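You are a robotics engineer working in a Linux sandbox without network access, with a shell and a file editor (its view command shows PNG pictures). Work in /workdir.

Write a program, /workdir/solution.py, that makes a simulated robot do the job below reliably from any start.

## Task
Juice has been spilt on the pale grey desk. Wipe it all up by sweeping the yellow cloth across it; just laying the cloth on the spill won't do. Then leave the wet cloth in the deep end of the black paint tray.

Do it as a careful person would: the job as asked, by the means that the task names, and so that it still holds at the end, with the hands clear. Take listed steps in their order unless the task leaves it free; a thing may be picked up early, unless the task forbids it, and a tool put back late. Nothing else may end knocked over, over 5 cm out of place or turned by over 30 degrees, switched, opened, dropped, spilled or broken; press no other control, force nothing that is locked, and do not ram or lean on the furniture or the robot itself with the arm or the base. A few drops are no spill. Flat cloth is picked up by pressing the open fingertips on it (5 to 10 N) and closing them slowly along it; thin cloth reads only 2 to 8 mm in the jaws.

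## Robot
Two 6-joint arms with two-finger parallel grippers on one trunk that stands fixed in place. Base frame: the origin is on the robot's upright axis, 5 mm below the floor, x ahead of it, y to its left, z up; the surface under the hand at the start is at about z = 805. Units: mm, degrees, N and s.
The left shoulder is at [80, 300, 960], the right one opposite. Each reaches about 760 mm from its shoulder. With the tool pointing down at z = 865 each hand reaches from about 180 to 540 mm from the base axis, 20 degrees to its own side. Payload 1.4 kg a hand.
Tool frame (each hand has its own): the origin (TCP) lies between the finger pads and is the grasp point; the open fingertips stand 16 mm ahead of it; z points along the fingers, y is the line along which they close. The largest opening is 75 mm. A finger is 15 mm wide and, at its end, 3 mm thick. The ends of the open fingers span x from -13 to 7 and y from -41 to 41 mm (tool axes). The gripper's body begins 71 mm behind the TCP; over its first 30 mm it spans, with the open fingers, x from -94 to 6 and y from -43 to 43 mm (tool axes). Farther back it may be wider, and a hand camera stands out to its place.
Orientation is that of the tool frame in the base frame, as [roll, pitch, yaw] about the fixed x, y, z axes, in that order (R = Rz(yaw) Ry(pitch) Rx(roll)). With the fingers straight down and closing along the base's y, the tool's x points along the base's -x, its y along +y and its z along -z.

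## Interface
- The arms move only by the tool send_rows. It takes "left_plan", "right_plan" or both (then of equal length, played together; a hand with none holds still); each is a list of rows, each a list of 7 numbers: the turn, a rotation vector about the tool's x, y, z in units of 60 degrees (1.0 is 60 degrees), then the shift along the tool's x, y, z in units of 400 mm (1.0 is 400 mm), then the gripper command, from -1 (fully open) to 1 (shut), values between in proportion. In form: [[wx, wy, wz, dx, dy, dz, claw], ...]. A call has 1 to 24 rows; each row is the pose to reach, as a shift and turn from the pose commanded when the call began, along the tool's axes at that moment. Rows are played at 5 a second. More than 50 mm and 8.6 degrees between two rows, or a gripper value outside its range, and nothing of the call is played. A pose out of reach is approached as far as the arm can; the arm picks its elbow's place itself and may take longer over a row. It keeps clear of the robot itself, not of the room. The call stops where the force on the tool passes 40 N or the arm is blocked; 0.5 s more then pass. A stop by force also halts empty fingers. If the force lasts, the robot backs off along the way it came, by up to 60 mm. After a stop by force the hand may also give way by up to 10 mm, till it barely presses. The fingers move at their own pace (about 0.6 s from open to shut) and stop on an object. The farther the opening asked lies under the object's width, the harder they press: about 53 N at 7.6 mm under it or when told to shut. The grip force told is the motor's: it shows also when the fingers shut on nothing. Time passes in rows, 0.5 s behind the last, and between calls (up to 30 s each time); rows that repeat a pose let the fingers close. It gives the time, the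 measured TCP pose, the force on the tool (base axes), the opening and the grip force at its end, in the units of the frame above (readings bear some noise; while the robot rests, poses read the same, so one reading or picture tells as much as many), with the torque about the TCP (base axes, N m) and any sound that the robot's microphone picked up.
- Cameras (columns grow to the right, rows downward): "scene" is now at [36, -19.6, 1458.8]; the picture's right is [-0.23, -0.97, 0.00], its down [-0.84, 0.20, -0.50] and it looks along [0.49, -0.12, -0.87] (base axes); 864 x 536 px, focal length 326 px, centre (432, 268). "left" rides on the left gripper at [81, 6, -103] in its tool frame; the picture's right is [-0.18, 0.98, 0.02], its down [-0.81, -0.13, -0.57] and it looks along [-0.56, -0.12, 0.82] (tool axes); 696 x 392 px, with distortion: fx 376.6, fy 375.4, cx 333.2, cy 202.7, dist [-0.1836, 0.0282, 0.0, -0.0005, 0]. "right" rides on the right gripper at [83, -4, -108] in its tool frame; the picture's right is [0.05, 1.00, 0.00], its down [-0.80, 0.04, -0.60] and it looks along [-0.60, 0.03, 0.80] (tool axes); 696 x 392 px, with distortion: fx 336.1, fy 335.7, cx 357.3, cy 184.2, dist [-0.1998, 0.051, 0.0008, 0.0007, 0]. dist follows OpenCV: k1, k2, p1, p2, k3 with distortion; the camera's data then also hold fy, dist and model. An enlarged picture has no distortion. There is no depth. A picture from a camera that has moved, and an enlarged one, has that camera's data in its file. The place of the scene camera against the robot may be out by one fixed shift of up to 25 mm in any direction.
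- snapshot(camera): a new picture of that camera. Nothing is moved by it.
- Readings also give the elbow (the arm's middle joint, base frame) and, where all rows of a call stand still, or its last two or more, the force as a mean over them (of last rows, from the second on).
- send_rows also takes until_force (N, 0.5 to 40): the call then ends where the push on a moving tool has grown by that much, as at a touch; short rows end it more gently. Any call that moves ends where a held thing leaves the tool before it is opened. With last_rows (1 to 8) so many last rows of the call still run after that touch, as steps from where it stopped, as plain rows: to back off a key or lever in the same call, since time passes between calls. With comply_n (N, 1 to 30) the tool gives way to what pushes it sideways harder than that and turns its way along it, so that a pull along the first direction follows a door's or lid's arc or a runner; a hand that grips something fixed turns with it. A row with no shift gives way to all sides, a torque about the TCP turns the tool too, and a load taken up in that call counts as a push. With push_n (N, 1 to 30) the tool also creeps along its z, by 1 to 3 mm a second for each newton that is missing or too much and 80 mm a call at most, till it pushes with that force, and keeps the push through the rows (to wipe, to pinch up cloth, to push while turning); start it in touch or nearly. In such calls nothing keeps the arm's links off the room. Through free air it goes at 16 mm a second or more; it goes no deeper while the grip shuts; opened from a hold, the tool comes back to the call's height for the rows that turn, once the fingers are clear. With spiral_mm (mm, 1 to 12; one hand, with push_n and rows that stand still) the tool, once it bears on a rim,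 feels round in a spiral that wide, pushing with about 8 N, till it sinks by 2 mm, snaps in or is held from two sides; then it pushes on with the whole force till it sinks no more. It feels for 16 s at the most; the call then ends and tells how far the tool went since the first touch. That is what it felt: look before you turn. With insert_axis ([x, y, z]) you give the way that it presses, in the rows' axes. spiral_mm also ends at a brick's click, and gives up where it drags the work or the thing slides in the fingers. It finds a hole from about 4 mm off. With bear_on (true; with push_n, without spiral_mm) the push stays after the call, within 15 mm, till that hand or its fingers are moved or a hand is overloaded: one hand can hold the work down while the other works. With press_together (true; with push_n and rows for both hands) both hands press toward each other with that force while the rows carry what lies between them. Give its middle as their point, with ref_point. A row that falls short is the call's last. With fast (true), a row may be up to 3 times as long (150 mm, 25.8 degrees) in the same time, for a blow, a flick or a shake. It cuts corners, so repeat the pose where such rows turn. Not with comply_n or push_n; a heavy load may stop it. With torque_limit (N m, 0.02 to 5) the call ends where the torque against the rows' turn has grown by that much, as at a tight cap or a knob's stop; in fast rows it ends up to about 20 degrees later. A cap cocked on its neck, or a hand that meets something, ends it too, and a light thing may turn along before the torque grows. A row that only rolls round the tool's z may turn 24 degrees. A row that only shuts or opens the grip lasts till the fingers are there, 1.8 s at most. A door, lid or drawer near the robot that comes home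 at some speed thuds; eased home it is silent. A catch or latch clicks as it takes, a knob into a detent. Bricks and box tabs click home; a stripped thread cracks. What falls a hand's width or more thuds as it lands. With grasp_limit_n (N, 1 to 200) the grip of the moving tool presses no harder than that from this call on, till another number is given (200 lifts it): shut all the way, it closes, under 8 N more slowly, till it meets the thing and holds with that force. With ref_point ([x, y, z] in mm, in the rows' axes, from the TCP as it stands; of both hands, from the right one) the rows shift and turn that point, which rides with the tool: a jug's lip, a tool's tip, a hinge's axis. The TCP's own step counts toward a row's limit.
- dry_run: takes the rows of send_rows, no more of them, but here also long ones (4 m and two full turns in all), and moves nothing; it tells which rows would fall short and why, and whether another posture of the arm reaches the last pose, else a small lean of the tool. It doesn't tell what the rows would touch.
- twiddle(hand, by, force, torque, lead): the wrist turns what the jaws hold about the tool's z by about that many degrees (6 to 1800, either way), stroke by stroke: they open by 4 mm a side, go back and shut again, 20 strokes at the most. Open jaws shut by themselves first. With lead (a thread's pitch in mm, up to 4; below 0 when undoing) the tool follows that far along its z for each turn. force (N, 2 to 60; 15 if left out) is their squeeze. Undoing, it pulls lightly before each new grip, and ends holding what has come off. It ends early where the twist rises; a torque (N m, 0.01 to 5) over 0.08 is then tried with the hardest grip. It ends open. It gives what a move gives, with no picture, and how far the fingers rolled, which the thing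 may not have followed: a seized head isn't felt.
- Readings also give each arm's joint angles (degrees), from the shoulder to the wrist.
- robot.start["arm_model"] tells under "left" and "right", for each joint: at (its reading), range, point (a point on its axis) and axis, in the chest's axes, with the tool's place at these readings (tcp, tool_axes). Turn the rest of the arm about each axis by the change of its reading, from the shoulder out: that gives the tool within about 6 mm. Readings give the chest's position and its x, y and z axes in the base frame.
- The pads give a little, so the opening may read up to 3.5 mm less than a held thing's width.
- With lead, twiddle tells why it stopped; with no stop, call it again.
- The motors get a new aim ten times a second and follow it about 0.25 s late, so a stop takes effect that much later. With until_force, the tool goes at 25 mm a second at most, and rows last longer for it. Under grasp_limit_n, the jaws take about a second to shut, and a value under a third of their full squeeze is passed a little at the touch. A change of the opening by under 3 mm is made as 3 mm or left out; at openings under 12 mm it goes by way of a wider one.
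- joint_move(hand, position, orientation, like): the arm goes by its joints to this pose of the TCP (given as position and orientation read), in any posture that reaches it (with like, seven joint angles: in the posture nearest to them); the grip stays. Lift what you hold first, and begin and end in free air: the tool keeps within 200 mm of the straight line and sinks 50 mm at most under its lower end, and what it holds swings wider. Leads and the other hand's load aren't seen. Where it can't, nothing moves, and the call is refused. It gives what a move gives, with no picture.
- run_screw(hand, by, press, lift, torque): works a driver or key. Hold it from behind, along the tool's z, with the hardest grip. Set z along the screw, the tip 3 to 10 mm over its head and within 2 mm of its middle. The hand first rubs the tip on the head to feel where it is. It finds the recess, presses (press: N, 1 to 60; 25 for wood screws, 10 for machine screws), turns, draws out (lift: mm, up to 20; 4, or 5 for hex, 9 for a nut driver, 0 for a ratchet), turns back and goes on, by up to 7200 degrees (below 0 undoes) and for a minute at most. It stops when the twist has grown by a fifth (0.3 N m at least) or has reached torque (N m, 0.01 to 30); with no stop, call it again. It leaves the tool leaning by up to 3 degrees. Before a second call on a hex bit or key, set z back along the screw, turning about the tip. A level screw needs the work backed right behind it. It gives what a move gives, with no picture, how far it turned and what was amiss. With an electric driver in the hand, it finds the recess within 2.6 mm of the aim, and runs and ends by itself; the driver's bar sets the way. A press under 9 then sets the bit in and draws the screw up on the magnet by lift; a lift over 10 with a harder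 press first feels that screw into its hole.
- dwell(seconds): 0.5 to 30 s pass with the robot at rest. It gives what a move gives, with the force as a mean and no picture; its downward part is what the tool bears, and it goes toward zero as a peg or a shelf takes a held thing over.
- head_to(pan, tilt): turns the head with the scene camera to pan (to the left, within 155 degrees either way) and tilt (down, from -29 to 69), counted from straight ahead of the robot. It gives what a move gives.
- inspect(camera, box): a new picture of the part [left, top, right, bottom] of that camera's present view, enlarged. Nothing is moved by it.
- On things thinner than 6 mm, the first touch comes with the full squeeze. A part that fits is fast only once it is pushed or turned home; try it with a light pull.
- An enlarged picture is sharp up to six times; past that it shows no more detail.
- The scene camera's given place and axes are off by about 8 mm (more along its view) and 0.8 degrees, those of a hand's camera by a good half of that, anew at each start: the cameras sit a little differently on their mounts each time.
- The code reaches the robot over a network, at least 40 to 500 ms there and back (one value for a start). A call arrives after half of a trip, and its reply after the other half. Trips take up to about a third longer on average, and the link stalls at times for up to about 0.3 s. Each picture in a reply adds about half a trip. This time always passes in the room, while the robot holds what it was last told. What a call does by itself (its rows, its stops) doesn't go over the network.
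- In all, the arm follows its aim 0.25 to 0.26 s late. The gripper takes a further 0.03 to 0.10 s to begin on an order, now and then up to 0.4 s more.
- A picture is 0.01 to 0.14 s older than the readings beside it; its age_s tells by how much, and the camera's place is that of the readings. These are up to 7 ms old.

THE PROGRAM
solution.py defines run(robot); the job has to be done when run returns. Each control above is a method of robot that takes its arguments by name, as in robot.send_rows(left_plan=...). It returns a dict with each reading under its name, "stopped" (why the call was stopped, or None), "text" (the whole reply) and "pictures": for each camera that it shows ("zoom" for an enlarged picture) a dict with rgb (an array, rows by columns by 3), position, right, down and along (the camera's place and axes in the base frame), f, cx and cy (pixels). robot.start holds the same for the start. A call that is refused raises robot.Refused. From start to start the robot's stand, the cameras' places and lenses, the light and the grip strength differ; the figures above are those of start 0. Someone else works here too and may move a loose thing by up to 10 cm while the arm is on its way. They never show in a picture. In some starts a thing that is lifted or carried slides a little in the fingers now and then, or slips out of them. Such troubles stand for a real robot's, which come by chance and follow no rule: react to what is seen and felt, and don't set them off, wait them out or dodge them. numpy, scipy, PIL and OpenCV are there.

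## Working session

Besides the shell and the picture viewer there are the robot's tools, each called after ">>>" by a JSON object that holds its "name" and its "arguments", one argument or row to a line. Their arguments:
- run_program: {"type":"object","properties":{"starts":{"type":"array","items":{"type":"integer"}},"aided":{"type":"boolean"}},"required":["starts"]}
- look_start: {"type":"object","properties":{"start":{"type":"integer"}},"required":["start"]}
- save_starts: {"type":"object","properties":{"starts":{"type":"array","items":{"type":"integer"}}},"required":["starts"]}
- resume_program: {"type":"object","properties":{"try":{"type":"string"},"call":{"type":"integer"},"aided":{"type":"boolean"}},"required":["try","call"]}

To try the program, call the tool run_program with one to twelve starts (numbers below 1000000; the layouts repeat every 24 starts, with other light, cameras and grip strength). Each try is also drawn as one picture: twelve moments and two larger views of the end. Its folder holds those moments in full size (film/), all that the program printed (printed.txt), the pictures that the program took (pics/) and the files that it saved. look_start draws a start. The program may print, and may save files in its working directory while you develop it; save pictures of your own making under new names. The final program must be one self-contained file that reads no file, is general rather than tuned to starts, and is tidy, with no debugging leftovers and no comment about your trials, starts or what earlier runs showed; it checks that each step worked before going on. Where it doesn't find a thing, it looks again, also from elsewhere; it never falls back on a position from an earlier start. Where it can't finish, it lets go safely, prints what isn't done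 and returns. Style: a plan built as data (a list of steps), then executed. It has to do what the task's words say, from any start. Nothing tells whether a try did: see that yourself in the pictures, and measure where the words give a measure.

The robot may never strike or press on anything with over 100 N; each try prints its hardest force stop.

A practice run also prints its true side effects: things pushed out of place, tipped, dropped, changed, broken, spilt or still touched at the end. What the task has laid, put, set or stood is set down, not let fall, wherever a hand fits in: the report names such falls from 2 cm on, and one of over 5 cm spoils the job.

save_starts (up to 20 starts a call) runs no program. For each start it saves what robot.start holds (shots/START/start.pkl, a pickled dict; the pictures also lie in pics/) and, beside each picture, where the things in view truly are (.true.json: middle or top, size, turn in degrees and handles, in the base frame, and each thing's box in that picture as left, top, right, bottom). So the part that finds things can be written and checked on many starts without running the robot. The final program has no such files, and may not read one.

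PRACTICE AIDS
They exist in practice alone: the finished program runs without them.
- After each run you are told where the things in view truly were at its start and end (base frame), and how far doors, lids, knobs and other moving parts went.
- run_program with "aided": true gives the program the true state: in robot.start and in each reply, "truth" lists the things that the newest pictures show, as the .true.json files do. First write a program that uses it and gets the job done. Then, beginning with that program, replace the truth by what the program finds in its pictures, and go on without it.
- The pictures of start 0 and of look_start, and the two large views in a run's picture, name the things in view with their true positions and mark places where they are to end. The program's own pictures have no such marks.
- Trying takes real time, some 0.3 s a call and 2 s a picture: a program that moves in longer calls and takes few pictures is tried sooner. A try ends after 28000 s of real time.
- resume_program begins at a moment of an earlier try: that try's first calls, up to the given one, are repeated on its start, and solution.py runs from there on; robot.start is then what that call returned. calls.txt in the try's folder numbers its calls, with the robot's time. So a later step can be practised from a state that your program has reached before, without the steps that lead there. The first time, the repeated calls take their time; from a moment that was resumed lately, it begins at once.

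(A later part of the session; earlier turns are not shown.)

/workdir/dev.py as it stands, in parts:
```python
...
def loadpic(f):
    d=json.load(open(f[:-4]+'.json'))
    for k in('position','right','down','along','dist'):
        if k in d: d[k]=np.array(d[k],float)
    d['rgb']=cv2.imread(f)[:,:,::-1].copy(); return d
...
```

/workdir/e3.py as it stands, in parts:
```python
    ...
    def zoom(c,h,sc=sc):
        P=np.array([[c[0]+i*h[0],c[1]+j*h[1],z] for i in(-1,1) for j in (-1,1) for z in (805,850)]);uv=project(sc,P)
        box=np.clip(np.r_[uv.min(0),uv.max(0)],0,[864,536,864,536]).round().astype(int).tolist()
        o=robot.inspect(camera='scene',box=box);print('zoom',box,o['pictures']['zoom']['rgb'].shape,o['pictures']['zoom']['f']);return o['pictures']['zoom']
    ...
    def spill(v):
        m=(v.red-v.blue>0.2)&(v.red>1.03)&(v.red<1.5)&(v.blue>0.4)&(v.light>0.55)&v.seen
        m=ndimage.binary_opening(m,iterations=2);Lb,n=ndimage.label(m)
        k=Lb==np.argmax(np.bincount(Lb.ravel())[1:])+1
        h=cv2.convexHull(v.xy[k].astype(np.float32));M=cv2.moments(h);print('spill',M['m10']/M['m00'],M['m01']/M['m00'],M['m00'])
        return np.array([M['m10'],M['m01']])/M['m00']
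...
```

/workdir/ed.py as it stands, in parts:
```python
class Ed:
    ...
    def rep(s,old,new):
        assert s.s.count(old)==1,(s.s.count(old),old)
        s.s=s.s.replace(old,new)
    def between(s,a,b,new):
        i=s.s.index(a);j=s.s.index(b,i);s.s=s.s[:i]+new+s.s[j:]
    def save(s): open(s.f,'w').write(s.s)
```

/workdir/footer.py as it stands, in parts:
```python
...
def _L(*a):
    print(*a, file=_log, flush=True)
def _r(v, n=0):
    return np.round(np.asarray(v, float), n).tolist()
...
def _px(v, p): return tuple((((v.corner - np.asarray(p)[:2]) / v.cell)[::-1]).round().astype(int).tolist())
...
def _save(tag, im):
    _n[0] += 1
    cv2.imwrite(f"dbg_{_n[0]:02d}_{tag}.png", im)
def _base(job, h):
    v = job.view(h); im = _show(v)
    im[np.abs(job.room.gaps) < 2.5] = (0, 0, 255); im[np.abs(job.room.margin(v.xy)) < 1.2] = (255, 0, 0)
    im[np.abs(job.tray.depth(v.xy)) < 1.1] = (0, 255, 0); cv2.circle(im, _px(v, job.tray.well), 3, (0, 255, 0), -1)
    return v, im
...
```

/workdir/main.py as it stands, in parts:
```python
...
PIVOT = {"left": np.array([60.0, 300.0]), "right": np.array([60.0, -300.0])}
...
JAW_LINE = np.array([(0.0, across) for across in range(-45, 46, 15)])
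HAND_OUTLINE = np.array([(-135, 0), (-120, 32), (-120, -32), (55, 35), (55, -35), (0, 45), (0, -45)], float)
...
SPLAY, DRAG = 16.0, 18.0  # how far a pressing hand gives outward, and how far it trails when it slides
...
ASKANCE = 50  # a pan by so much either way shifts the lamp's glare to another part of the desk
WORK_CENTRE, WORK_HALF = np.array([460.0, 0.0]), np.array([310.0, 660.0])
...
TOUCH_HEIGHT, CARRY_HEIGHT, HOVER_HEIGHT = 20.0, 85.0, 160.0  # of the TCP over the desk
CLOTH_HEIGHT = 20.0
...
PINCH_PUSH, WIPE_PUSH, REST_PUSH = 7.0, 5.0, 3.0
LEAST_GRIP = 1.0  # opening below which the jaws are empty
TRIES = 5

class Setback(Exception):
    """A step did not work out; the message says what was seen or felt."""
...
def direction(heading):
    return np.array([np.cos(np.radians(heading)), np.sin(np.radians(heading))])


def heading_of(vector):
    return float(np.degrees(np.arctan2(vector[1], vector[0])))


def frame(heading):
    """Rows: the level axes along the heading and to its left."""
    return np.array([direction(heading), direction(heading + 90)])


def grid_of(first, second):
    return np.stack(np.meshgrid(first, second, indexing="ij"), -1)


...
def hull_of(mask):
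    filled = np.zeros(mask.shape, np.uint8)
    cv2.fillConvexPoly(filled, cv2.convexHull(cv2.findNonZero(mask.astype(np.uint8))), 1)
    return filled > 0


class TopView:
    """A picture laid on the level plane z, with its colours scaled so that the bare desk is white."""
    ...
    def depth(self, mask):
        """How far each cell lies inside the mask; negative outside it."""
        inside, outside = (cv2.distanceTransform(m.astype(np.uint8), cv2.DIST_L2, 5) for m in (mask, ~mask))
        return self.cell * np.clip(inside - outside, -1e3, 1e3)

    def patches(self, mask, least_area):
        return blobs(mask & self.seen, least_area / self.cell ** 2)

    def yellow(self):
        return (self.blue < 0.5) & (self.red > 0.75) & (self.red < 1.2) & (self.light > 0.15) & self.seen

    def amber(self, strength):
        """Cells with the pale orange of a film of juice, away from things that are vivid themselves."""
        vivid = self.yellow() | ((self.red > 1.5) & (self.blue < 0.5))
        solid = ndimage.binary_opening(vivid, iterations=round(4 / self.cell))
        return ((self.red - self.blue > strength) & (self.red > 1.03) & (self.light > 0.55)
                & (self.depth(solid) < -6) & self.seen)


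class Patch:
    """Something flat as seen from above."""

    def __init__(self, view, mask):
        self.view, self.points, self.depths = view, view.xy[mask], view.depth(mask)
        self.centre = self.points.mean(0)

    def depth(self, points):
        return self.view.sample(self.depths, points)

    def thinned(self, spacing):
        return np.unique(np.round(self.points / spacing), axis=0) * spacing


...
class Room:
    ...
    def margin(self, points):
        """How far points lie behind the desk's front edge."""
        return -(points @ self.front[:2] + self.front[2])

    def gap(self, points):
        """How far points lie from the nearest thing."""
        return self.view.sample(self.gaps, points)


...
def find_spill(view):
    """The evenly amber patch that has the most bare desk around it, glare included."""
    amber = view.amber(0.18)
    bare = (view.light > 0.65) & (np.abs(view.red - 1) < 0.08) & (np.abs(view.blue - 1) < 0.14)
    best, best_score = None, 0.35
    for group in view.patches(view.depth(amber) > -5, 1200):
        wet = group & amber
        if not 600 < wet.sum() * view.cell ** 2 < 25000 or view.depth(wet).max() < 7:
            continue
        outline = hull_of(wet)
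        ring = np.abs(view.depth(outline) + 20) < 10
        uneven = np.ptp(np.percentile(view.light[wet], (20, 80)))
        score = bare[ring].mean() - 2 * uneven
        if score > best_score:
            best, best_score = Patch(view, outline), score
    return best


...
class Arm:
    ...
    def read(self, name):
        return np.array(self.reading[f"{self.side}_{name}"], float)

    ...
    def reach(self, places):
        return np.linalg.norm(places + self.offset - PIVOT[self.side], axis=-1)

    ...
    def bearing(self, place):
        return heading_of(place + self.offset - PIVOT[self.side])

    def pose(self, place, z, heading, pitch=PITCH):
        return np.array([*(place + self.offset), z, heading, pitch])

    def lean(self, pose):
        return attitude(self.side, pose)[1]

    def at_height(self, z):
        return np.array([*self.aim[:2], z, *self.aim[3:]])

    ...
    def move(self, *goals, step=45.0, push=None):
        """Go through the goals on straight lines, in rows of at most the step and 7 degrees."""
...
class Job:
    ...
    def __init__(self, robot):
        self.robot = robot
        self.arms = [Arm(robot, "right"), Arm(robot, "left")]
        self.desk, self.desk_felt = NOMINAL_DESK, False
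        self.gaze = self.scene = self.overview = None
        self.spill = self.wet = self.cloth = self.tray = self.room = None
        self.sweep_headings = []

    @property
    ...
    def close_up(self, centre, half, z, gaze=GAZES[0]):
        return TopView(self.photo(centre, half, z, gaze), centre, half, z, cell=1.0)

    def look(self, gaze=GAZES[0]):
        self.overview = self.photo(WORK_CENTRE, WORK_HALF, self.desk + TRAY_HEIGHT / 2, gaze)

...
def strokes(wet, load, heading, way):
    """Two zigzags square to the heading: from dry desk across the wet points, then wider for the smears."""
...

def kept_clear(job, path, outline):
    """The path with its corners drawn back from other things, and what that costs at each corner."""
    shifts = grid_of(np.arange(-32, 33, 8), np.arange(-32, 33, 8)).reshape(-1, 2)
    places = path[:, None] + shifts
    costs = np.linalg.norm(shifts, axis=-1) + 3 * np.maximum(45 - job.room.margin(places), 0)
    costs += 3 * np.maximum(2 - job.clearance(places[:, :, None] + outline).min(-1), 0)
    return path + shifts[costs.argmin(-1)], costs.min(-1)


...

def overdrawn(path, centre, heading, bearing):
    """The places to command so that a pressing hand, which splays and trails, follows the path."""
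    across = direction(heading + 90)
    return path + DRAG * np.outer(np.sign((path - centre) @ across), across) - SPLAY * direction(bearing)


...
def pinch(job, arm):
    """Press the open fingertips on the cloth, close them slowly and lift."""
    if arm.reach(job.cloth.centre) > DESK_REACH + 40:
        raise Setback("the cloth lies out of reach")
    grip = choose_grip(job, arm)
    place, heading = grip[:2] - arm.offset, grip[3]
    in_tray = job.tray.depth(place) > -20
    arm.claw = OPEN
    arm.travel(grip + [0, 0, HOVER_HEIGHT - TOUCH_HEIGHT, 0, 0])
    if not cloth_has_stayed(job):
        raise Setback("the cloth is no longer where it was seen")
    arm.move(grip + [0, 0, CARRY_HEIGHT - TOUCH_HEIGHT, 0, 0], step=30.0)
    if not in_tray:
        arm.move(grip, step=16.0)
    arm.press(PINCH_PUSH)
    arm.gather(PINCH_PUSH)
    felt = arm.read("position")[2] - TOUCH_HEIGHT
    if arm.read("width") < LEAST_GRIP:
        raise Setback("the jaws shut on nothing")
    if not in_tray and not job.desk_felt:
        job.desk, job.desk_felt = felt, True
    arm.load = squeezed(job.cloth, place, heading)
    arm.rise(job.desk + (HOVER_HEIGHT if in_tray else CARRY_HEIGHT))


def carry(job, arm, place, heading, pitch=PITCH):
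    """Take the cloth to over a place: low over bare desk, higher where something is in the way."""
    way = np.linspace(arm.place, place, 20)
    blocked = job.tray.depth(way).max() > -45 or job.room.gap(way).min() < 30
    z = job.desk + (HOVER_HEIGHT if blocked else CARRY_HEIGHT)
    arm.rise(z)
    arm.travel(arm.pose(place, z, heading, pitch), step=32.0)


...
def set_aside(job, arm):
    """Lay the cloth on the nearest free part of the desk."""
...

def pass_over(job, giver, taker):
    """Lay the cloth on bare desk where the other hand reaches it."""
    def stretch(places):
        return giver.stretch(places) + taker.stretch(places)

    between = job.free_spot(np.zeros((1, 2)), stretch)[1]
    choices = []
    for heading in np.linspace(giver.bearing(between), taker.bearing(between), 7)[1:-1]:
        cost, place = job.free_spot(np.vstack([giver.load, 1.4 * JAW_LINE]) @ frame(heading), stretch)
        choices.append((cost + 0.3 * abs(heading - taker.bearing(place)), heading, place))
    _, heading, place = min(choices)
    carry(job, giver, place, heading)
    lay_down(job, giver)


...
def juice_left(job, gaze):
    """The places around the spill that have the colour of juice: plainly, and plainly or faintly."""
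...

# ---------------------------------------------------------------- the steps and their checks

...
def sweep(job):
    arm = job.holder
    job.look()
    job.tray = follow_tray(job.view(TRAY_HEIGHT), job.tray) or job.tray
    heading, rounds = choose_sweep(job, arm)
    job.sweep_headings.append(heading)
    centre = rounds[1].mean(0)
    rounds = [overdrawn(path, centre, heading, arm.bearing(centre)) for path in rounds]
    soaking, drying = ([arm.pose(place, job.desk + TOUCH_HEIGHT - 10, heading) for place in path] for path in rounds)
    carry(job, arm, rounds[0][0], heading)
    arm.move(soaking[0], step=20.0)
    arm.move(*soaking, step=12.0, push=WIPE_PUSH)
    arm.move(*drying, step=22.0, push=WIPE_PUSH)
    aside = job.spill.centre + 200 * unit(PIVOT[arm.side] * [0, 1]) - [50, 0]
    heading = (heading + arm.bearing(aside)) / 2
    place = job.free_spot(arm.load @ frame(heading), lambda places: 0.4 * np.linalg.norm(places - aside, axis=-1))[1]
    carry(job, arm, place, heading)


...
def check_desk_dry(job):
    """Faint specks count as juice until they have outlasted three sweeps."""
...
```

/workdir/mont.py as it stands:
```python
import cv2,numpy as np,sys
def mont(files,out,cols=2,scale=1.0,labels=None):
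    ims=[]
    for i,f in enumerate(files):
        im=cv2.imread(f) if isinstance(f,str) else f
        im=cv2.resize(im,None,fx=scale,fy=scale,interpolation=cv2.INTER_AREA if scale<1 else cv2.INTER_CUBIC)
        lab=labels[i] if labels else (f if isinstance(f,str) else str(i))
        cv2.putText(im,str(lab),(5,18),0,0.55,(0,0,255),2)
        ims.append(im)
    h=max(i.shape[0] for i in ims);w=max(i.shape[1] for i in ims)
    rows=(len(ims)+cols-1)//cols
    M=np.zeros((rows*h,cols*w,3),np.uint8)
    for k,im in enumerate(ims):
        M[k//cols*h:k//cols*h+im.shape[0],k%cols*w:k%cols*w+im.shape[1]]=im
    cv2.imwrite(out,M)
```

```bash
cd /workdir && cat footer.py; echo ------; cat mkfault.py; echo ------; cat ed.py; echo -----; cat rev.py; echo ----; cat t5.py; echo ----; cat t6.py; ls; ls runs runs/010*
```

```text
# ---- dev logging
import time as _time, pickle as _pickle
_log = open("log.txt", "w")
def _L(*a):
    print(*a, file=_log, flush=True)
def _r(v, n=0):
    return np.round(np.asarray(v, float), n).tolist()
_play = Arm.play
def _play2(self, poses, claws=None, push=None):
    try:
        _play(self, poses, claws, push)
    finally:
        _L(f"t={self.reading['t']:.1f}", self.side, len(poses), "push" if push else "", "goal", _r(poses[-1]), "at", _r(self.read("position")), "w", float(self.read("width")), "F", _r(self.read("force")), "tw", _r(np.degrees(Rotation.from_matrix(attitude(self.side, poses[-1])[0].T @ self.measured_axes()).magnitude()), 1), self.reading.get("stopped") or "", [l for l in self.reading["text"].split("\n") if "short" in l or "reach" in l] or "")
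Arm.play = _play2
_n = [0]
def _px(v, p): return tuple((((v.corner - np.asarray(p)[:2]) / v.cell)[::-1]).round().astype(int).tolist())
def _show(v): return np.ascontiguousarray(np.clip(v.rgb[..., ::-1] * 190, 0, 255).astype(np.uint8))
def _save(tag, im):
    _n[0] += 1
    cv2.imwrite(f"dbg_{_n[0]:02d}_{tag}.png", im)
def _base(job, h):
    v = job.view(h); im = _show(v)
    im[np.abs(job.room.gaps) < 2.5] = (0, 0, 255); im[np.abs(job.room.margin(v.xy)) < 1.2] = (255, 0, 0)
    im[np.abs(job.tray.depth(v.xy)) < 1.1] = (0, 255, 0); cv2.circle(im, _px(v, job.tray.well), 3, (0, 255, 0), -1)
    return v, im
_cg = choose_grip
def choose_grip(job, arm):
    g = _cg(job, arm); v, im = _base(job, 20)
    cv2.polylines(im, [np.array([_px(v, p) for p in g[:2] - arm.offset + JAW_LINE @ frame(g[3])])], False, (255, 0, 0), 2)
    _save("grip", im); _L("grip", arm.side, _r(g), "cloth", _r(job.cloth.centre + arm.offset), "offset", _r(arm.offset), "desk", job.desk)
    return g
_cs = choose_sweep
def choose_sweep(job, arm):
    h, rounds = _cs(job, arm); path = np.vstack(rounds); v, im = _base(job, 0)
    cv2.polylines(im, [np.array([_px(v, p) for p in path])], False, (0, 0, 0), 1)
    _save("sweep", im); _L("sweep", round(h), len(path), "spill", _r(job.spill.centre + arm.offset))
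    return h, rounds
_ld = lay_down
def lay_down(job, arm, floor=0.0):
    if floor:
        v, im = _base(job, 64); _save("bed", im); _L("bed", _r(arm.aim), "well", _r(job.tray.well + arm.offset), _r(job.tray.centre + arm.offset))
    _ld(job, arm, floor)
_cu = Job.close_up
_last = [None]
def _cu2(self, *a):
    _last[0] = _cu(self, *a)
    return _last[0]
Job.close_up = _cu2
_jl = juice_left
def juice_left(job, gaze):
    plain, faint = _jl(job, gaze); v = _last[0]; im = _show(v)
    im[np.abs(job.spill.depth(v.xy)) < 0.5] = (255, 0, 0)
    for p in faint: cv2.circle(im, _px(v, p), 0, (0, 0, 255), -1)
    _save("dry", im); _L("close-up", len(plain), len(faint))
    return plain, faint
def _wrap(step):
    def act(job):
        _L("==", step.name); step.act(job)
    def check(job):
        try:
            step.check(job)
        finally:
            if step.check is check_cloth_in_well:
                v, im = _base(job, 64); _save("well", im)
                local = job.tray.local(job.cloth.points)
                _L("well check", np.mean(job.tray.depth((find_cloth(v) or job.cloth).points) < 2), np.mean(local[:, 0] < WELL_START * job.tray.half[0]), _r(local.mean(0)), _r(job.tray.half))
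    return Step(step.name, act, check, step.retry_from)
PLAN = [_wrap(s) for s in PLAN]
------
from dev import *
import sys
M=eval(sys.argv[1])
key={round(float(start(s)['pictures']['scene']['f']),1):m for s,m in M.items()}
open('fault.py','w').write('''

_MODES = %r
_state = {"done": False}
def _mode(robot):
    f = float(robot.start["pictures"]["scene"]["f"])
    return _MODES[min(_MODES, key=lambda k: abs(k - f))]
def _lose(arm, lift=0):
    _state["done"] = True; _L("FAULT"); load, arm.load = arm.load, None
    arm.set_claw(OPEN); arm.move(arm.at_height(arm.aim[2] + lift + 1)); arm.load = load; arm.set_claw(SHUT)
_carry = carry
def carry(job, arm, place, heading, pitch=PITCH):
    m = _mode(job.robot)
    if not _state["done"]:
        if m == "carry":
            _carry(job, arm, (place + arm.place) / 2, (heading + arm.aim[3]) / 2, pitch); _lose(arm, 20)
        if m in ("rim", "rim2") and pitch == TRAY_PITCH:
            way = np.linspace(arm.place, place, 50); k = np.argmax(job.tray.depth(way) > (5 if m == "rim" else -8))
            _carry(job, arm, way[k], arm.aim[3] + (heading - arm.aim[3]) * k / 50, pitch); _lose(arm)
        if m == "ramp" and pitch == TRAY_PITCH:
            _state["done"] = True; place = place - 120 * direction(job.tray.heading)
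    _carry(job, arm, place, heading, pitch)
    if not _state["done"] and m == "well" and pitch == TRAY_PITCH: _lose(arm)
_play3 = Arm.play
def _play4(self, poses, claws=None, push=None):
    if not _state["done"] and _mode(self.robot) == "sweep" and push == WIPE_PUSH:
        _play3(self, poses[:8], None, push); _lose(self, 70)
    _play3(self, poses, claws, push)
Arm.play = _play4
_cg2 = choose_grip
def choose_grip(job, arm):
    g = _cg2(job, arm); m = _mode(job.robot)
    if not _state["done"] and m in ("miss", "edge"):
        _state["done"] = True; g[:2] += (0, 115) if m == "miss" else (-35, 45)
    return g
'''%key)
print(key)
------
class Ed:
    def __init__(s,f): s.f=f; s.s=open(f).read()
    def rep(s,old,new):
        assert s.s.count(old)==1,(s.s.count(old),old)
        s.s=s.s.replace(old,new)
    def between(s,a,b,new):
        i=s.s.index(a);j=s.s.index(b,i);s.s=s.s[:i]+new+s.s[j:]
    def save(s): open(s.f,'w').write(s.s)
-----
"""review: per run, first spill view, last two close-ups (with tint map) and last well overlay"""
from dev import *
from main import *
import sys
ims=[];lab=[]
for r in sorted(glob.glob(f'runs/{sys.argv[1]}_start*'),key=lambda r:int(r.split('start')[1])):
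    Z=sorted(glob.glob(r+'/pics/*zoom.png'))
    v0=TopView(loadpic(Z[0]),WORK_CENTRE,WORK_HALF,805);sp=find_spill(v0)
    row=[]
    for f in (Z[-2],Z[-1]):
        v=TopView(loadpic(f),sp.centre,np.array([110,110.]),805,cell=1.0);im=show(v)
        im[np.abs(sp.depth(v.xy))<0.4]=(255,0,0);row.append(im)
    a=cv2.GaussianBlur(v.red-v.blue,(0,0),1.0)
    row.append(cv2.applyColorMap(np.clip(a/0.2*200+40,0,255).astype(np.uint8),cv2.COLORMAP_JET))
    v=TopView(loadpic(Z[-3]),sp.centre+[10,-150],np.array([220,260.]),830,cell=2.0);im=show(v)
    w=TopView(loadpic(Z[0]),sp.centre+[10,-150],np.array([220,260.]),830,cell=2.0)
    e=cv2.Canny(show(w),40,90)>0;im[e]=(im[e]*0.5+np.array([0,0,127])).astype(np.uint8)
    row.append(im)
    ims.append(np.hstack(row));lab.append(r.split('start')[1])
mont(ims,'view/a.png',2,float(sys.argv[2]) if len(sys.argv)>2 else 1,lab)
----
from dev import *
import time,main,sys
from main import *
class Rb: pass
ims=[];lab=[]
for r in sum([sorted(glob.glob(f'runs/{a}_start*')) for a in sys.argv[1:]],[]):
    rb=Rb();rb.start=start(0);job=Job(rb)
    job.overview=loadpic(sorted(glob.glob(r+'/pics/*zoom.png'))[0])
    v=job.view(0);job.spill=find_spill(v);job.wet=job.spill.points
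    job.tray=find_tray(job.view(64));job.room=Room(v,job.spill,job.tray);job.cloth=find_cloth(job.view(20))
    R,L=job.arms;g=choose_grip(job,L);L.load=squeezed(job.cloth,g[:2],g[3]);L.aim=g;t=time.process_time()
    h,path=choose_sweep(job,L);path=np.vstack(path);t=time.process_time()-t
    print(r[14:],round(h),round(t,1),end='; ')
    im=show(v);im[np.abs(job.room.gaps)<2.5]=(0,0,255);im[np.abs(job.room.margin(v.xy))<1.2]=(255,0,0)
    for q in path:
        for p in q+L.load@frame(h): cv2.circle(im,px(v,p),0,(0,120,0),-1)
    cv2.polylines(im,[np.array([px(v,p) for p in path])],False,(0,0,0),1)
    cv2.polylines(im,[np.array([px(v,p) for p in g[:2]+JAW_LINE@frame(g[3])])],False,(255,0,0),2)
    x,y=px(v,job.spill.centre);im=cv2.copyMakeBorder(im,200,200,200,200,0)
    ims.append(im[y+100:y+310,x+30:x+300]);lab.append(r[14:])
mont(ims,'view/a.png',6,1.15,lab)
----
from dev import *
from main import *
ims=[];lab=[]
for r in sorted(glob.glob('runs/009_*'))+['runs/010_start1','runs/010_start12','runs/008_start0','runs/008_start12','runs/008_start17','runs/008_start21']:
    Z=sorted(glob.glob(r+'/pics/*zoom.png'));Lg=open(r+'/log.txt').read().split('\n')
    l=[x for x in Lg if x.startswith('grip')][0];n=[float(x) for x in re.findall(r'-?\d+\.?\d*',l)];g=np.array(n[:5]);off=np.array(n[7:9])
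    l=Lg[Lg.index('== wipe up the juice')-1];m=[float(x) for x in re.findall(r'-?\d+\.?\d*',l)];at=np.array(m[7:10]);w=m[10]
    desk=float([x for x in Lg if x.startswith('grip')][-1].split()[-1])
    c=find_cloth(TopView(loadpic(Z[5]),WORK_CENTRE,WORK_HALF,825));load=squeezed(c,g[:2]-off,g[3])
    v=TopView(loadpic(Z[7]),WORK_CENTRE,WORK_HALF,desk+50)
    P=np.vstack([v.xy[p] for p in v.patches(v.yellow(),300)]);P=P[np.linalg.norm(P-(at[:2]-off),axis=1)<230]
    loc=(P-(at[:2]-off))@frame(g[3]).T
    d=np.linalg.norm(loc[:,None]-load,axis=-1).min(1)
    print(r[5:],'w',w,'pred',load.min(0).round(),load.max(0).round(),'seen',loc.min(0).round(),loc.max(0).round(),'out',d.max().round(),(d>30).mean().round(2))
    im=show(v)
    for p in at[:2]-off+load@frame(g[3]): cv2.circle(im,px(v,p),1,(255,0,0),-1)
    cv2.circle(im,px(v,at[:2]-off),3,(0,0,255),-1)
    x,y=px(v,at[:2]-off);im=cv2.copyMakeBorder(im,200,200,200,200,0)
    ims.append(im[y+100:y+300,x+100:x+300]);lab.append(r[14:])
mont(ims,'view/a.png',9,1,lab)
dev.py
e1.py
e2.py
e3.py
ed.py
fault.py
footer.py
lib0.py
main.py
mkfault.py
mont.py
pics
rev.py
runs
seq.py
shots
solution.py
src
start0
t1.py
t2.py
t3.py
t4.py
t5.py
t6.py
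view
runs:
003_start0
004_start0
005_start1
005_start21
006_start0
006_start12
006_start13
006_start16
006_start17
006_start19
006_start2
006_start21
006_start3
006_start6
006_start7
006_start9
007_start0
007_start17
008_start0
008_start12
008_start17
008_start21
009_start25
009_start26
009_start27
009_start29
009_start30
009_start31
009_start32
009_start33
009_start34
009_start35
009_start37
009_start40
010_start1
010_start12
010_start13
010_start16
010_start2
010_start3
010_start5
010_start7
010_start8
010_start9

runs/010_start1:
calls.txt
dbg_01_grip.png
dbg_02_sweep.png
dbg_03_dry.png
dbg_04_dry.png
dbg_05_sweep.png
dbg_06_dry.png
dbg_07_dry.png
dbg_08_grip.png
dbg_09_bed.png
dbg_10_well.png
dbg_11_dry.png
dbg_12_dry.png
film
film.png
log.txt
pics
printed.txt
solution.py

runs/010_start12:
calls.txt
dbg_01_grip.png
dbg_02_sweep.png
dbg_03_dry.png
dbg_04_sweep.png
dbg_05_dry.png
dbg_06_sweep.png
dbg_07_dry.png
dbg_08_sweep.png
dbg_09_dry.png
dbg_10_sweep.png
dbg_11_dry.png
film
film.png
log.txt
pics
printed.txt
solution.py

runs/010_start13:
calls.txt
dbg_01_grip.png
dbg_02_sweep.png
dbg_03_grip.png
dbg_04_sweep.png
dbg_05_dry.png
dbg_06_sweep.png
dbg_07_dry.png
dbg_08_dry.png
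dbg_09_grip.png
dbg_10_bed.png
dbg_11_well.png
dbg_12_dry.png
dbg_13_dry.png
film
film.png
log.txt
pics
printed.txt
solution.py

runs/010_start16:
calls.txt
dbg_01_grip.png
dbg_02_sweep.png
dbg_03_dry.png
dbg_04_dry.png
dbg_05_grip.png
dbg_06_grip.png
dbg_07_bed.png
dbg_08_well.png
dbg_09_dry.png
dbg_10_dry.png
film
film.png
log.txt
pics
printed.txt
solution.py

runs/010_start2:
calls.txt
dbg_01_grip.png
dbg_02_sweep.png
dbg_03_grip.png
dbg_04_sweep.png
dbg_05_dry.png
dbg_06_dry.png
dbg_07_grip.png
dbg_08_bed.png
dbg_09_well.png
dbg_10_dry.png
dbg_11_dry.png
film
film.png
log.txt
pics
printed.txt
solution.py

runs/010_start3:
calls.txt
dbg_01_grip.png
dbg_02_sweep.png
dbg_03_dry.png
dbg_04_sweep.png
dbg_05_dry.png
dbg_06_dry.png
dbg_07_grip.png
dbg_08_grip.png
dbg_09_bed.png
dbg_10_well.png
dbg_11_dry.png
dbg_12_dry.png
film
film.png
log.txt
pics
printed.txt
solution.py

runs/010_start5:
calls.txt
dbg_01_grip.png
dbg_02_sweep.png
dbg_03_dry.png
dbg_04_dry.png
dbg_05_grip.png
dbg_06_grip.png
dbg_07_bed.png
dbg_08_well.png
dbg_09_dry.png
dbg_10_grip.png
dbg_11_sweep.png
dbg_12_dry.png
dbg_13_dry.png
dbg_14_bed.png
dbg_15_well.png
dbg_16_dry.png
dbg_17_dry.png
film
film.png
log.txt
pics
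printed.txt
solution.py

runs/010_start7:
calls.txt
dbg_01_grip.png
dbg_02_sweep.png
dbg_03_dry.png
dbg_04_dry.png
dbg_05_grip.png
dbg_06_grip.png
dbg_07_bed.png
dbg_08_well.png
dbg_09_dry.png
dbg_10_dry.png
film
film.png
log.txt
pics
printed.txt
solution.py

runs/010_start8:
calls.txt
dbg_01_grip.png
dbg_02_grip.png
dbg_03_sweep.png
dbg_04_dry.png
dbg_05_dry.png
dbg_06_grip.png
dbg_07_bed.png
dbg_08_well.png
dbg_09_dry.png
dbg_10_dry.png
film
film.png
log.txt
pics
printed.txt
solution.py

runs/010_start9:
calls.txt
dbg_01_grip.png
dbg_02_sweep.png
dbg_03_dry.png
dbg_04_dry.png
dbg_05_grip.png
dbg_06_bed.png
dbg_07_well.png
dbg_08_grip.png
dbg_09_bed.png
dbg_10_well.png
dbg_11_dry.png
dbg_12_dry.png
film
film.png
log.txt
pics
printed.txt
solution.py
```

```bash
cd /workdir && cp main.py solution.py && cp main.py main_v1.py && sed -n 800,920p main.py; cat dev.py; cat seq.py
```

```text
    heading = (heading + arm.bearing(aside)) / 2
    place = job.free_spot(arm.load @ frame(heading), lambda places: 0.4 * np.linalg.norm(places - aside, axis=-1))[1]
    carry(job, arm, place, heading)


def take_cloth_for_tray(job):
    take_cloth_for(job, job.tray.well, EASY_REACH)


def lay_in_tray(job):
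    arm = job.holder
    for _ in range(3):
        carry(job, arm, *choose_bed(job.tray, arm), TRAY_PITCH)
        job.look()
        tray = follow_tray(job.view(TRAY_HEIGHT), job.tray)
        if tray is job.tray:
            lay_down(job, arm, floor=5.0)
            return
        if tray is None:
            break
        job.tray = tray
    set_aside(job, arm)
    raise Setback("the tray is no longer where it was seen")


def check_hands_clear(job):
    for arm in job.arms:
        if np.linalg.norm(arm.read("position") - PARKED[arm.side][:3]) > 40:
            raise Setback(f"the {arm.side} hand is not clear of the desk")


def check_spill_in_reach(job):
    if job.nearest_arm(job.spill.centre).reach(job.spill.centre) > DESK_REACH:
        raise Setback("the spill lies out of reach")


def check_hands_agree(job):
    if np.linalg.norm(job.arms[0].offset - job.arms[1].offset) > 40:
        raise Setback("the two hands disagree on where the scene camera is")


def check_cloth_held(job):
    if job.holder is None or job.holder.read("width") < LEAST_GRIP:
        raise Setback("no hand holds the cloth")


def check_desk_dry(job):
    """Faint specks count as juice until they have outlasted three sweeps."""
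    for turn in (ASKANCE, -ASKANCE):
        plain, faint = juice_left(job, (round(heading_of(job.spill.centre)) + turn, 62))
        if len(plain) > 25 or (len(faint) > 15 and len(job.sweep_headings) < 3):
            job.wet = faint
            raise Setback(f"about {len(faint)} square mm of juice are still seen")


def check_cloth_released(job):
    if any(job.tray.depth(arm.place) > 0 and arm.read("width") < 40 for arm in job.arms):
        raise Setback("the jaws have not opened")


def check_cloth_in_well(job):
    tray, view = job.tray, job.view(TRAY_HEIGHT)
    over_rim = np.mean(tray.depth((find_cloth(view) or job.cloth).points) < -6)
    local = tray.local(job.cloth.points)
    on_ramp = np.mean(local[:, 0] < WELL_START * tray.half[0])
    if over_rim > 0.03 or on_ramp > 0.15:
        raise Setback(f"{over_rim:.0%} of the cloth is seen outside the rim and {on_ramp:.0%} short of the deep end")


Step = namedtuple("Step", "name act check retry_from")

PLAN = [
    Step("clear the view", Job.park_empty_hands, check_hands_clear, "clear the view"),
    Step("find the spill", locate_spill, check_spill_in_reach, "find the spill"),
    Step("match the camera to the hands", sight_hands, check_hands_agree, "match the camera to the hands"),
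    Step("pick up the cloth", take_cloth_for_spill, check_cloth_held, "pick up the cloth"),
    Step("wipe up the juice", sweep, check_desk_dry, "pick up the cloth"),
    Step("get the cloth ready for the tray", take_cloth_for_tray, check_cloth_held, "get the cloth ready for the tray"),
    Step("lay the cloth in the deep end", lay_in_tray, check_cloth_released, "get the cloth ready for the tray"),
    Step("take the hands away", Job.park_empty_hands, check_hands_clear, "take the hands away"),
    Step("see that the cloth lies well", survey, check_cloth_in_well, "get the cloth ready for the tray"),
    Step("see that the desk is still dry", Job.park_empty_hands, check_desk_dry, "pick up the cloth"),
]


def let_go_safely(job):
    """Set a held cloth down and park the hands, as far as they will go."""
    for arm in job.arms:
        try:
            if arm.load is not None:
                set_aside(job, arm)
            arm.park(job.desk + HOVER_HEIGHT)
        except (Setback, job.robot.Refused) as trouble:
            print(f"The {arm.side} hand could not be cleared: {trouble}.")


def run(robot):
    job, names, setbacks, index = Job(robot), [step.name for step in PLAN], Counter(), 0
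    while index < len(PLAN):
        step = PLAN[index]
        try:
            step.act(job)
            step.check(job)
            index += 1
        except (Setback, robot.Refused) as trouble:
            print(f"Setback in '{step.name}': {trouble}.")
            setbacks[step.name] += 1
            if setbacks[step.name] >= TRIES:
                let_go_safely(job)
                print("Not done: " + "; ".join(names[index:]) + ".")
                return
            index = names.index(step.retry_from)
    print("Done: no juice is seen on the desk, and the cloth lies in the tray's deep end.")
import json,pickle,numpy as np,cv2,glob,os
from scipy.spatial.transform import Rotation as Rot
from mont import mont
S=[s for s in range(24) if s!=4]
def start(s): return pickle.load(open(f'/workdir/shots/{s}/start.pkl','rb'))
def truth(s,c='scene'): return {t['name']:t for t in json.load(open(f'/workdir/shots/{s}/pics/000_{c}.true.json'))['things']}
def loadpic(f):
    d=json.load(open(f[:-4]+'.json'))
    for k in('position','right','down','along','dist'):
        if k in d: d[k]=np.array(d[k],float)
    d['rgb']=cv2.imread(f)[:,:,::-1].copy(); return d
def proj(p,P):
    d=np.asarray(P,float)-p['position']; z=d@p['along']; x=d@p['right']/z; y=d@p['down']/z
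    if 'dist' in p:
        k=p['dist'];r=x*x+y*y;g=1+k[0]*r+k[1]*r*r; x=x*g;y=y*g
    return np.stack([p['cx']+p['f']*x,p['cy']+p.get('fy',p['f'])*y],-1)
import re
D=[0,2,3,6,7,9,12,13,16,17,19,21]
def data(s):
    r=f'/workdir/runs/006_start{s}';F=sorted(glob.glob(r+'/pics/*zoom.png'))
    d=dict(zip(('desk','tray','open','shut'),map(loadpic,F)))
    for l in open(r+'/printed.txt'):
        k=l.split()[0] if l.split() else ''
        if k in('hover','shut','touch'): d['p_'+k]=np.array([float(x) for x in re.findall(r'-?\d+\.?\d*(?:e[-+]\d+)?',l)])
    return d
def show(v,g=190): return np.ascontiguousarray(np.clip(v.rgb[...,::-1]*g,0,255).astype(np.uint8))
def px(v,p): return tuple((((v.corner-np.asarray(p)[:2])/v.cell)[::-1]).round().astype(int).tolist())
from dev import *
from main import *
import sys
ims=[];lab=[]
for r in sys.argv[2:]:
    Z=sorted(glob.glob(f'runs/{r}/pics/*zoom.png'))
    c=find_spill(TopView(loadpic(Z[0]),WORK_CENTRE,WORK_HALF,805)).centre
    for f in Z[7:-2]:
        ims.append(show(TopView(loadpic(f),c+[10,-20],np.array([200,300.]),815,2.0)));lab.append(r[9:]+':'+f[-12:-9])
mont(ims,'view/a.png',6,float(sys.argv[1]),lab)
```

```bash
cd /workdir && python t5.py 008 009 && cp view/a.png view/b.png
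```

```text
0 -71 0.5; 12 -72 0.5; 17 -91 0.4; 21 -82 0.5; 25 -104 0.5; 26 -80 0.5; 27 -83 0.5; 29 -106 0.7; 30 -91 0.5; 31 -97 0.5; 32 -82 0.4; 33 -76 0.4; 34 -85 0.5; 35 -111 0.5; 37 -95 0.6; 40 -79 0.4; 
```

View /workdir/view/b.png

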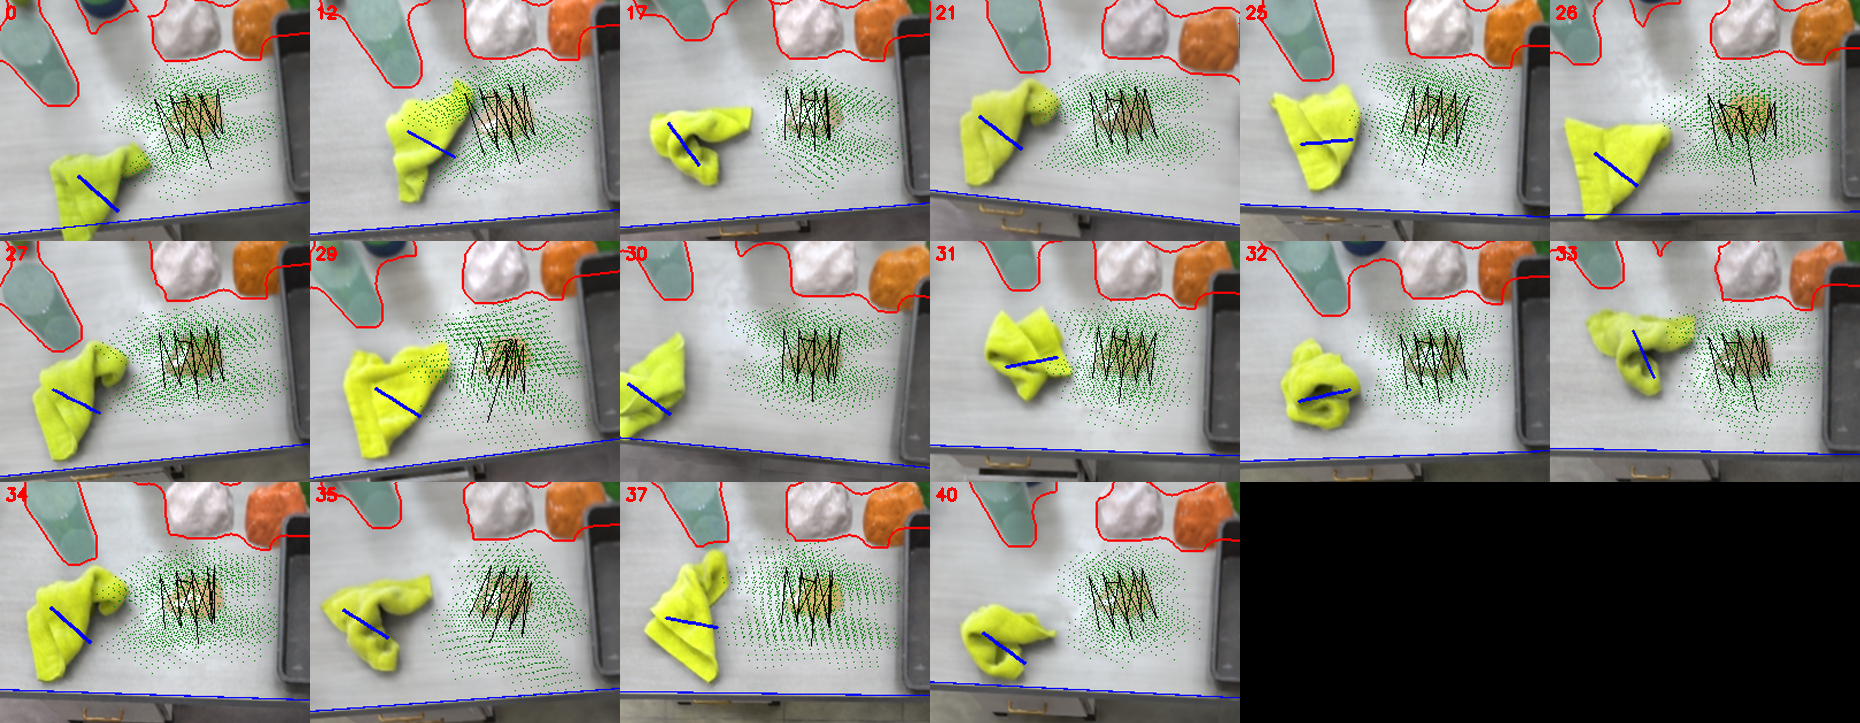

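```bash
cd /workdir && cat > t7.py <<'EOF'
from dev import *
from main import *
for r in sorted(glob.glob('runs/009_*'))+sorted(glob.glob('runs/010_*')):
    Z=sorted(glob.glob(r+'/pics/*zoom.png'))
    v=TopView(loadpic(Z[0]),WORK_CENTRE,WORK_HALF,805);sp=find_spill(v)
    t=v.red-v.blue
    j=t[sp.depth(v.xy)>4]
    near=np.linalg.norm(v.xy-(sp.centre+[160,-150]),axis=-1)<110
    pk=v.patches(near&(t>0.3),1000)[0];pk=v.depth(hull_of(pk))>6
    print(r[5:],'juice',np.percentile(j,(5,50,99.5)).round(2),'packet',np.percentile(t[pk],(1,10,50,90)).round(2))
EOF
python t7.py
```

```text
009_start25 juice [-0.06  0.26  0.31] packet [-0.01  0.72  1.46  1.58]
009_start26 juice [0.34 0.52 0.59] packet [0.1  0.86 1.32 1.42]
009_start27 juice [-0.05  0.44  0.52] packet [0.01 0.95 1.5  1.61]
009_start29 juice [0.11 0.43 0.49] packet [-0.04  0.28  1.43  1.63]
009_start30 juice [0.26 0.34 0.38] packet [0.01 0.82 1.3  1.4 ]
009_start31 juice [0.07 0.32 0.36] packet [-0.03  0.54  1.29  1.42]
009_start32 juice [-0.09  0.21  0.36] packet [-0.06  0.07  1.36  1.57]
009_start33 juice [0.08 0.33 0.39] packet [-0.04  0.2   1.14  1.28]
009_start34 juice [0.09 0.37 0.46] packet [-0.06  0.63  1.33  1.44]
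009_start35 juice [-0.02  0.38  0.48] packet [-0.01  0.67  1.3   1.42]
009_start37 juice [0.06 0.48 0.56] packet [-0.05  0.85  1.39  1.52]
009_start40 juice [-0.09  0.31  0.36] packet [0.03 0.88 1.44 1.57]
010_start1 juice [-0.09  0.25  0.31] packet [-0.02  0.68  1.21  1.31]
010_start12 juice [-0.    0.29  0.35] packet [-0.05  0.69  1.39  1.53]
010_start13 juice [0.23 0.42 0.48] packet [-0.01  0.75  1.32  1.45]
010_start16 juice [-0.08  0.31  0.37] packet [0.01 0.77 1.14 1.23]
010_start2 juice [0.18 0.48 0.55] packet [0.04 1.01 1.51 1.64]
010_start3 juice [-0.08  0.39  0.47] packet [-0.01  0.94  1.54  1.67]
010_start5 juice [0.02 0.46 0.54] packet [-0.06  0.14  1.39  1.57]
010_start7 juice [-0.1   0.36  0.51] packet [-0.04  0.5   1.36  1.5 ]
010_start8 juice [-0.06  0.33  0.45] packet [-0.06  0.11  1.55  1.76]
010_start9 juice [0.24 0.51 0.59] packet [-0.03  0.38  1.36  1.63]
```

```bash
cd /workdir && for r in runs/008_* runs/009_* runs/010_*; do echo -n "${r:5} "; grep -E "^t=[0-9.]+ (left|right) 2 push" $r/log.txt | sed -E 's/.* (left|right) 2 push.* w ([0-9.]+) .*/\1 \2/' | tr '\n' ' '; echo; done
```

```text
008_start0 left 12.6 right 9.2 
008_start12 left 14.5 right 12.6 right 12.1 
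008_start17 left 13.1 right 12.8 
008_start21 left 13.3 right 11.9 
009_start25 left 11.7 right 16.1 
009_start26 left 8.4 right 14.0 
009_start27 left 13.6 right 12.5 
009_start29 left 8.9 right 11.1 
009_start30 left 10.9 right 8.6 
009_start31 left 9.6 right 13.8 
009_start32 left 13.3 right 13.6 
009_start33 left 10.0 right 12.8 
009_start34 left 13.0 right 11.9 
009_start35 left 9.1 right 11.0 
009_start37 left 11.9 right 12.6 
009_start40 left 11.8 right 16.2 
010_start1 left 8.0 right 13.8 
010_start12 left 6.1 left 2.4 
010_start13 left 13.0 left 13.0 right 12.4 
010_start16 left 11.0 right 12.2 right 8.7 
010_start2 left 8.6 left 8.8 right 10.6 
010_start3 left 12.2 right 11.0 right 9.1 
010_start5 left 8.4 right 8.6 right 3.4 right 8.8 
010_start7 left 13.3 right 13.3 right 11.8 
010_start8 left 0.0 left 16.6 right 14.9 
010_start9 left 9.6 right 11.5 right 9.6 
```

```bash
cd /workdir && cat > e4.py <<'EOF'
from ed import Ed
e=Ed('main.py')
e.between('    def amber(self, strength):','class Patch:','''    def vivid(self):
        """Things whose own colour is stronger than that of a film of juice."""
        return ndimage.binary_opening(self.yellow() | (self.red - self.blue > 0.85), iterations=round(4 / self.cell))

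    def amber(self):
        """Cells with the pale orange of juice, apart from the fringes of vivid things."""
        return ((self.red - self.blue > 0.18) & (self.red > 1.03) & (self.light > 0.55)
                & (self.depth(self.vivid()) < -6) & self.seen)


''')
e.rep("amber = view.amber(0.18)","amber = view.amber()")
e.between('def juice_left','# ---------------------------------------------------------------- the steps','''def juice_left(job, gaze):
    """The places around the spill that have the colour of juice: plainly, and plainly or faintly."""
    view = job.close_up(job.spill.centre, np.array([120.0, 150.0]), job.spill.view.z, gaze)
    bare = (job.spill.depth(view.xy) > -SMEAR_RANGE) & (job.room.margin(view.xy) > 12)
    bare &= (job.clearance(view.xy) > 16) & (view.depth(view.vivid() | ~view.seen) < -20)
    tint = cv2.GaussianBlur(view.red - view.blue, (0, 0), 1.0)
    around = cv2.medianBlur(np.uint8(np.clip(128 + 256 * tint, 0, 255)), 41) / 256 - 0.5
    plain = bare & view.amber()
    faint = bare & (tint - around > 0.07) & (view.light > 0.6)
    return [view.xy[ndimage.binary_opening(mask)] for mask in (plain, plain | faint)]


''')
e.between('def check_desk_dry','def check_cloth_released','''def check_desk_dry(job):
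    """Faint specks count as juice while the cloth is in hand, until they have outlasted three sweeps."""
    strict = job.holder is not None and len(job.sweep_headings) < 3
    for turn in (ASKANCE, -ASKANCE):
        plain, faint = juice_left(job, (round(heading_of(job.spill.centre)) + turn, 62))
        if len(plain) > 25 or (strict and len(faint) > 15):
            job.wet = faint
            raise Setback(f"about {len(faint)} square mm of juice are still seen")


''')
e.rep('''LEAST_GRIP = 1.0  # opening below which the jaws are empty
TRIES = 5''','''LEAST_GRIP, FIRM_GRIP = 1.0, 6.5  # openings below which the jaws hold nothing, or only an edge of the cloth
LONGEST_FLAP = 165.0
SMEAR_RANGE = 50.0
TRIES = 6''')
e.rep('''        self.sweep_headings = []
''','''        self.sweep_headings, self.poor_grips = [], 0
''')
e.between('def kept_clear','def overdrawn','''def kept_clear(job, arm, path, heading):
    """The path with its corners drawn back from other things, and what that costs at each corner."""
    steps = np.array([-64, -46, -32, -24, -16, -8, 0, 8, 16, 24, 32, 46, 64])
    shifts = grid_of(steps, steps).reshape(-1, 2)
    places = path[:, None] + shifts
    outline = np.vstack([arm.load, HAND_OUTLINE]) @ frame(heading)
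    clearance = job.clearance(places[:, :, None] + outline).min(-1)
    costs = np.linalg.norm(shifts, axis=-1) + 3 * np.maximum(45 - job.room.margin(places), 0)
    costs += 3 * np.maximum(10 - clearance, 0) + 0.3 * np.maximum(35 - clearance, 0)
    return path + shifts[costs.argmin(-1)], costs.min(-1)


def choose_sweep(job, arm):
    """The heading and zigzags that keep the cloth and the hand best clear of everything else."""
    choices = []
    for turn in np.sign(PIVOT[arm.side][1]) * np.arange(-90, 41, 10):
        heading = arm.bearing(job.wet.mean(0)) + turn
        nose = job.wet.mean(0) + np.outer(np.arange(80, 160, 10), direction(heading))
        for way in (1, -1):
            rounds = strokes(job.wet, arm.load, heading, way)
            corners, losses = kept_clear(job, arm, np.vstack(rounds), heading)
            cost = losses.max() + 3 * losses.mean() + 1.5 * max(40 - job.room.gap(nose).min(), 0)
            cost += 0.5 * arm.lean(arm.pose(corners[arm.reach(corners).argmax()], job.desk + TOUCH_HEIGHT, heading))
            cost += 0.002 * turn ** 2 + 0.05 * abs(heading - arm.aim[3])
            cost += 15 * sum(abs(heading - used) < 15 for used in job.sweep_headings)
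            choices.append((cost, heading, way, rounds))
    _, heading, _, rounds = min(choices)
    return heading, rounds


''')
e.rep('''def overdrawn(path, centre, heading, bearing):
    """The places to command so that a pressing hand, which splays and trails, follows the path."""
    across = direction(heading + 90)
    return path + DRAG * np.outer(np.sign((path - centre) @ across), across) - SPLAY * direction(bearing)
''','''def overdrawn(job, arm, path, heading):
    """The places to command so that a pressing hand, which splays and trails, follows the path kept clear."""
    centre, across = job.wet.mean(0), direction(heading + 90)
    lead = DRAG * np.outer(np.sign((path - centre) @ across), across) - SPLAY * direction(arm.bearing(centre))
    return kept_clear(job, arm, path, heading)[0] + lead
''')
e.rep('''    if not in_tray and not job.desk_felt:
''','''    if arm.read("width") < FIRM_GRIP and job.poor_grips < 2:
        job.poor_grips += 1
        raise Setback("the jaws hold only a thin fold of the cloth")
    if not in_tray and not job.desk_felt:
''')
e.rep('''    way = np.linspace(arm.place, place, 20)
    blocked = job.tray.depth(way).max() > -45 or job.room.gap(way).min() < 30
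''','''    way = zip(np.linspace(arm.place, place, 20), np.linspace(arm.aim[3], heading, 20))
    swept = np.vstack([spot + np.vstack([arm.load, JAW_LINE]) @ frame(turn) for spot, turn in way])
    blocked = job.tray.depth(swept).max() > 0 or job.room.gap(swept).min() < 0
''')
e.rep('''def pass_over(job, giver, taker):''','''def sight_load(job, arm):
    """Add what shows of the cloth around the lowered hand to its outline; give up a grip that leaves a long flap."""
    job.look()
    view, place = job.view(CLOTH_HEIGHT), arm.read("position")[:2] - arm.offset
    for part in view.patches(view.yellow() & (job.room.gap(view.xy) > 0), 300):
        points = (Patch(view, part).thinned(14.0) - place) @ frame(arm.aim[3]).T
        if np.linalg.norm(points, axis=-1).min() < 120:
            arm.load = np.vstack([arm.load, points])
    if np.linalg.norm(arm.load, axis=-1).max() > LONGEST_FLAP and job.poor_grips < 2:
        job.poor_grips += 1
        set_aside(job, arm)
        raise Setback("a long flap of the cloth trails from the hand")


def pass_over(job, giver, taker):''')
e.between('    centre = rounds[1].mean(0)\n','    aside = job.spill.centre','''    z = job.desk + TOUCH_HEIGHT - 10
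    carry(job, arm, overdrawn(job, arm, rounds[0], heading)[0], heading)
    arm.move(arm.at_height(z), step=20.0)
    for path, step in zip(rounds, (12.0, 22.0)):
        sight_load(job, arm)
        arm.move(*(arm.pose(place, z, heading) for place in overdrawn(job, arm, path, heading)), step=step, push=WIPE_PUSH)
''')
e.save()
f=Ed('footer.py')
f.rep('''_ld = lay_down''','''_sl = sight_load
def sight_load(job, arm):
    old = arm.load.copy(); h = arm.aim[3]; place = arm.read("position")[:2] - arm.offset
    try:
        _sl(job, arm)
    finally:
        v, im = _base(job, 20)
        for p in place + (old if arm.load is None else arm.load) @ frame(h): cv2.circle(im, _px(v, p), 1, (0, 0, 255), -1)
        for p in place + old @ frame(h): cv2.circle(im, _px(v, p), 1, (255, 0, 0), -1)
        _save("load", im); _L("load", _r(old.min(0)), _r(old.max(0)), "->", None if arm.load is None else (_r(arm.load.min(0)), _r(arm.load.max(0))))
_ld = lay_down''')
f.save()
t=Ed('t5.py')
t.rep("path=np.vstack(path);t=","path=kept_clear(job,L,np.vstack(path),h)[0];t=")
t.save()
EOF
python e4.py && python t5.py 008 009
```

```text
0 -81 0.7; 12 -72 0.7; 17 -111 0.6; 21 -82 0.7; 25 -104 0.7; 26 -80 0.8; 27 -83 0.8; 29 -106 0.9; 30 -91 0.7; 31 -97 0.6; 32 -82 0.6; 33 -76 0.6; 34 -95 0.7; 35 -101 0.7; 37 -95 0.7; 40 -89 0.5; 
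```

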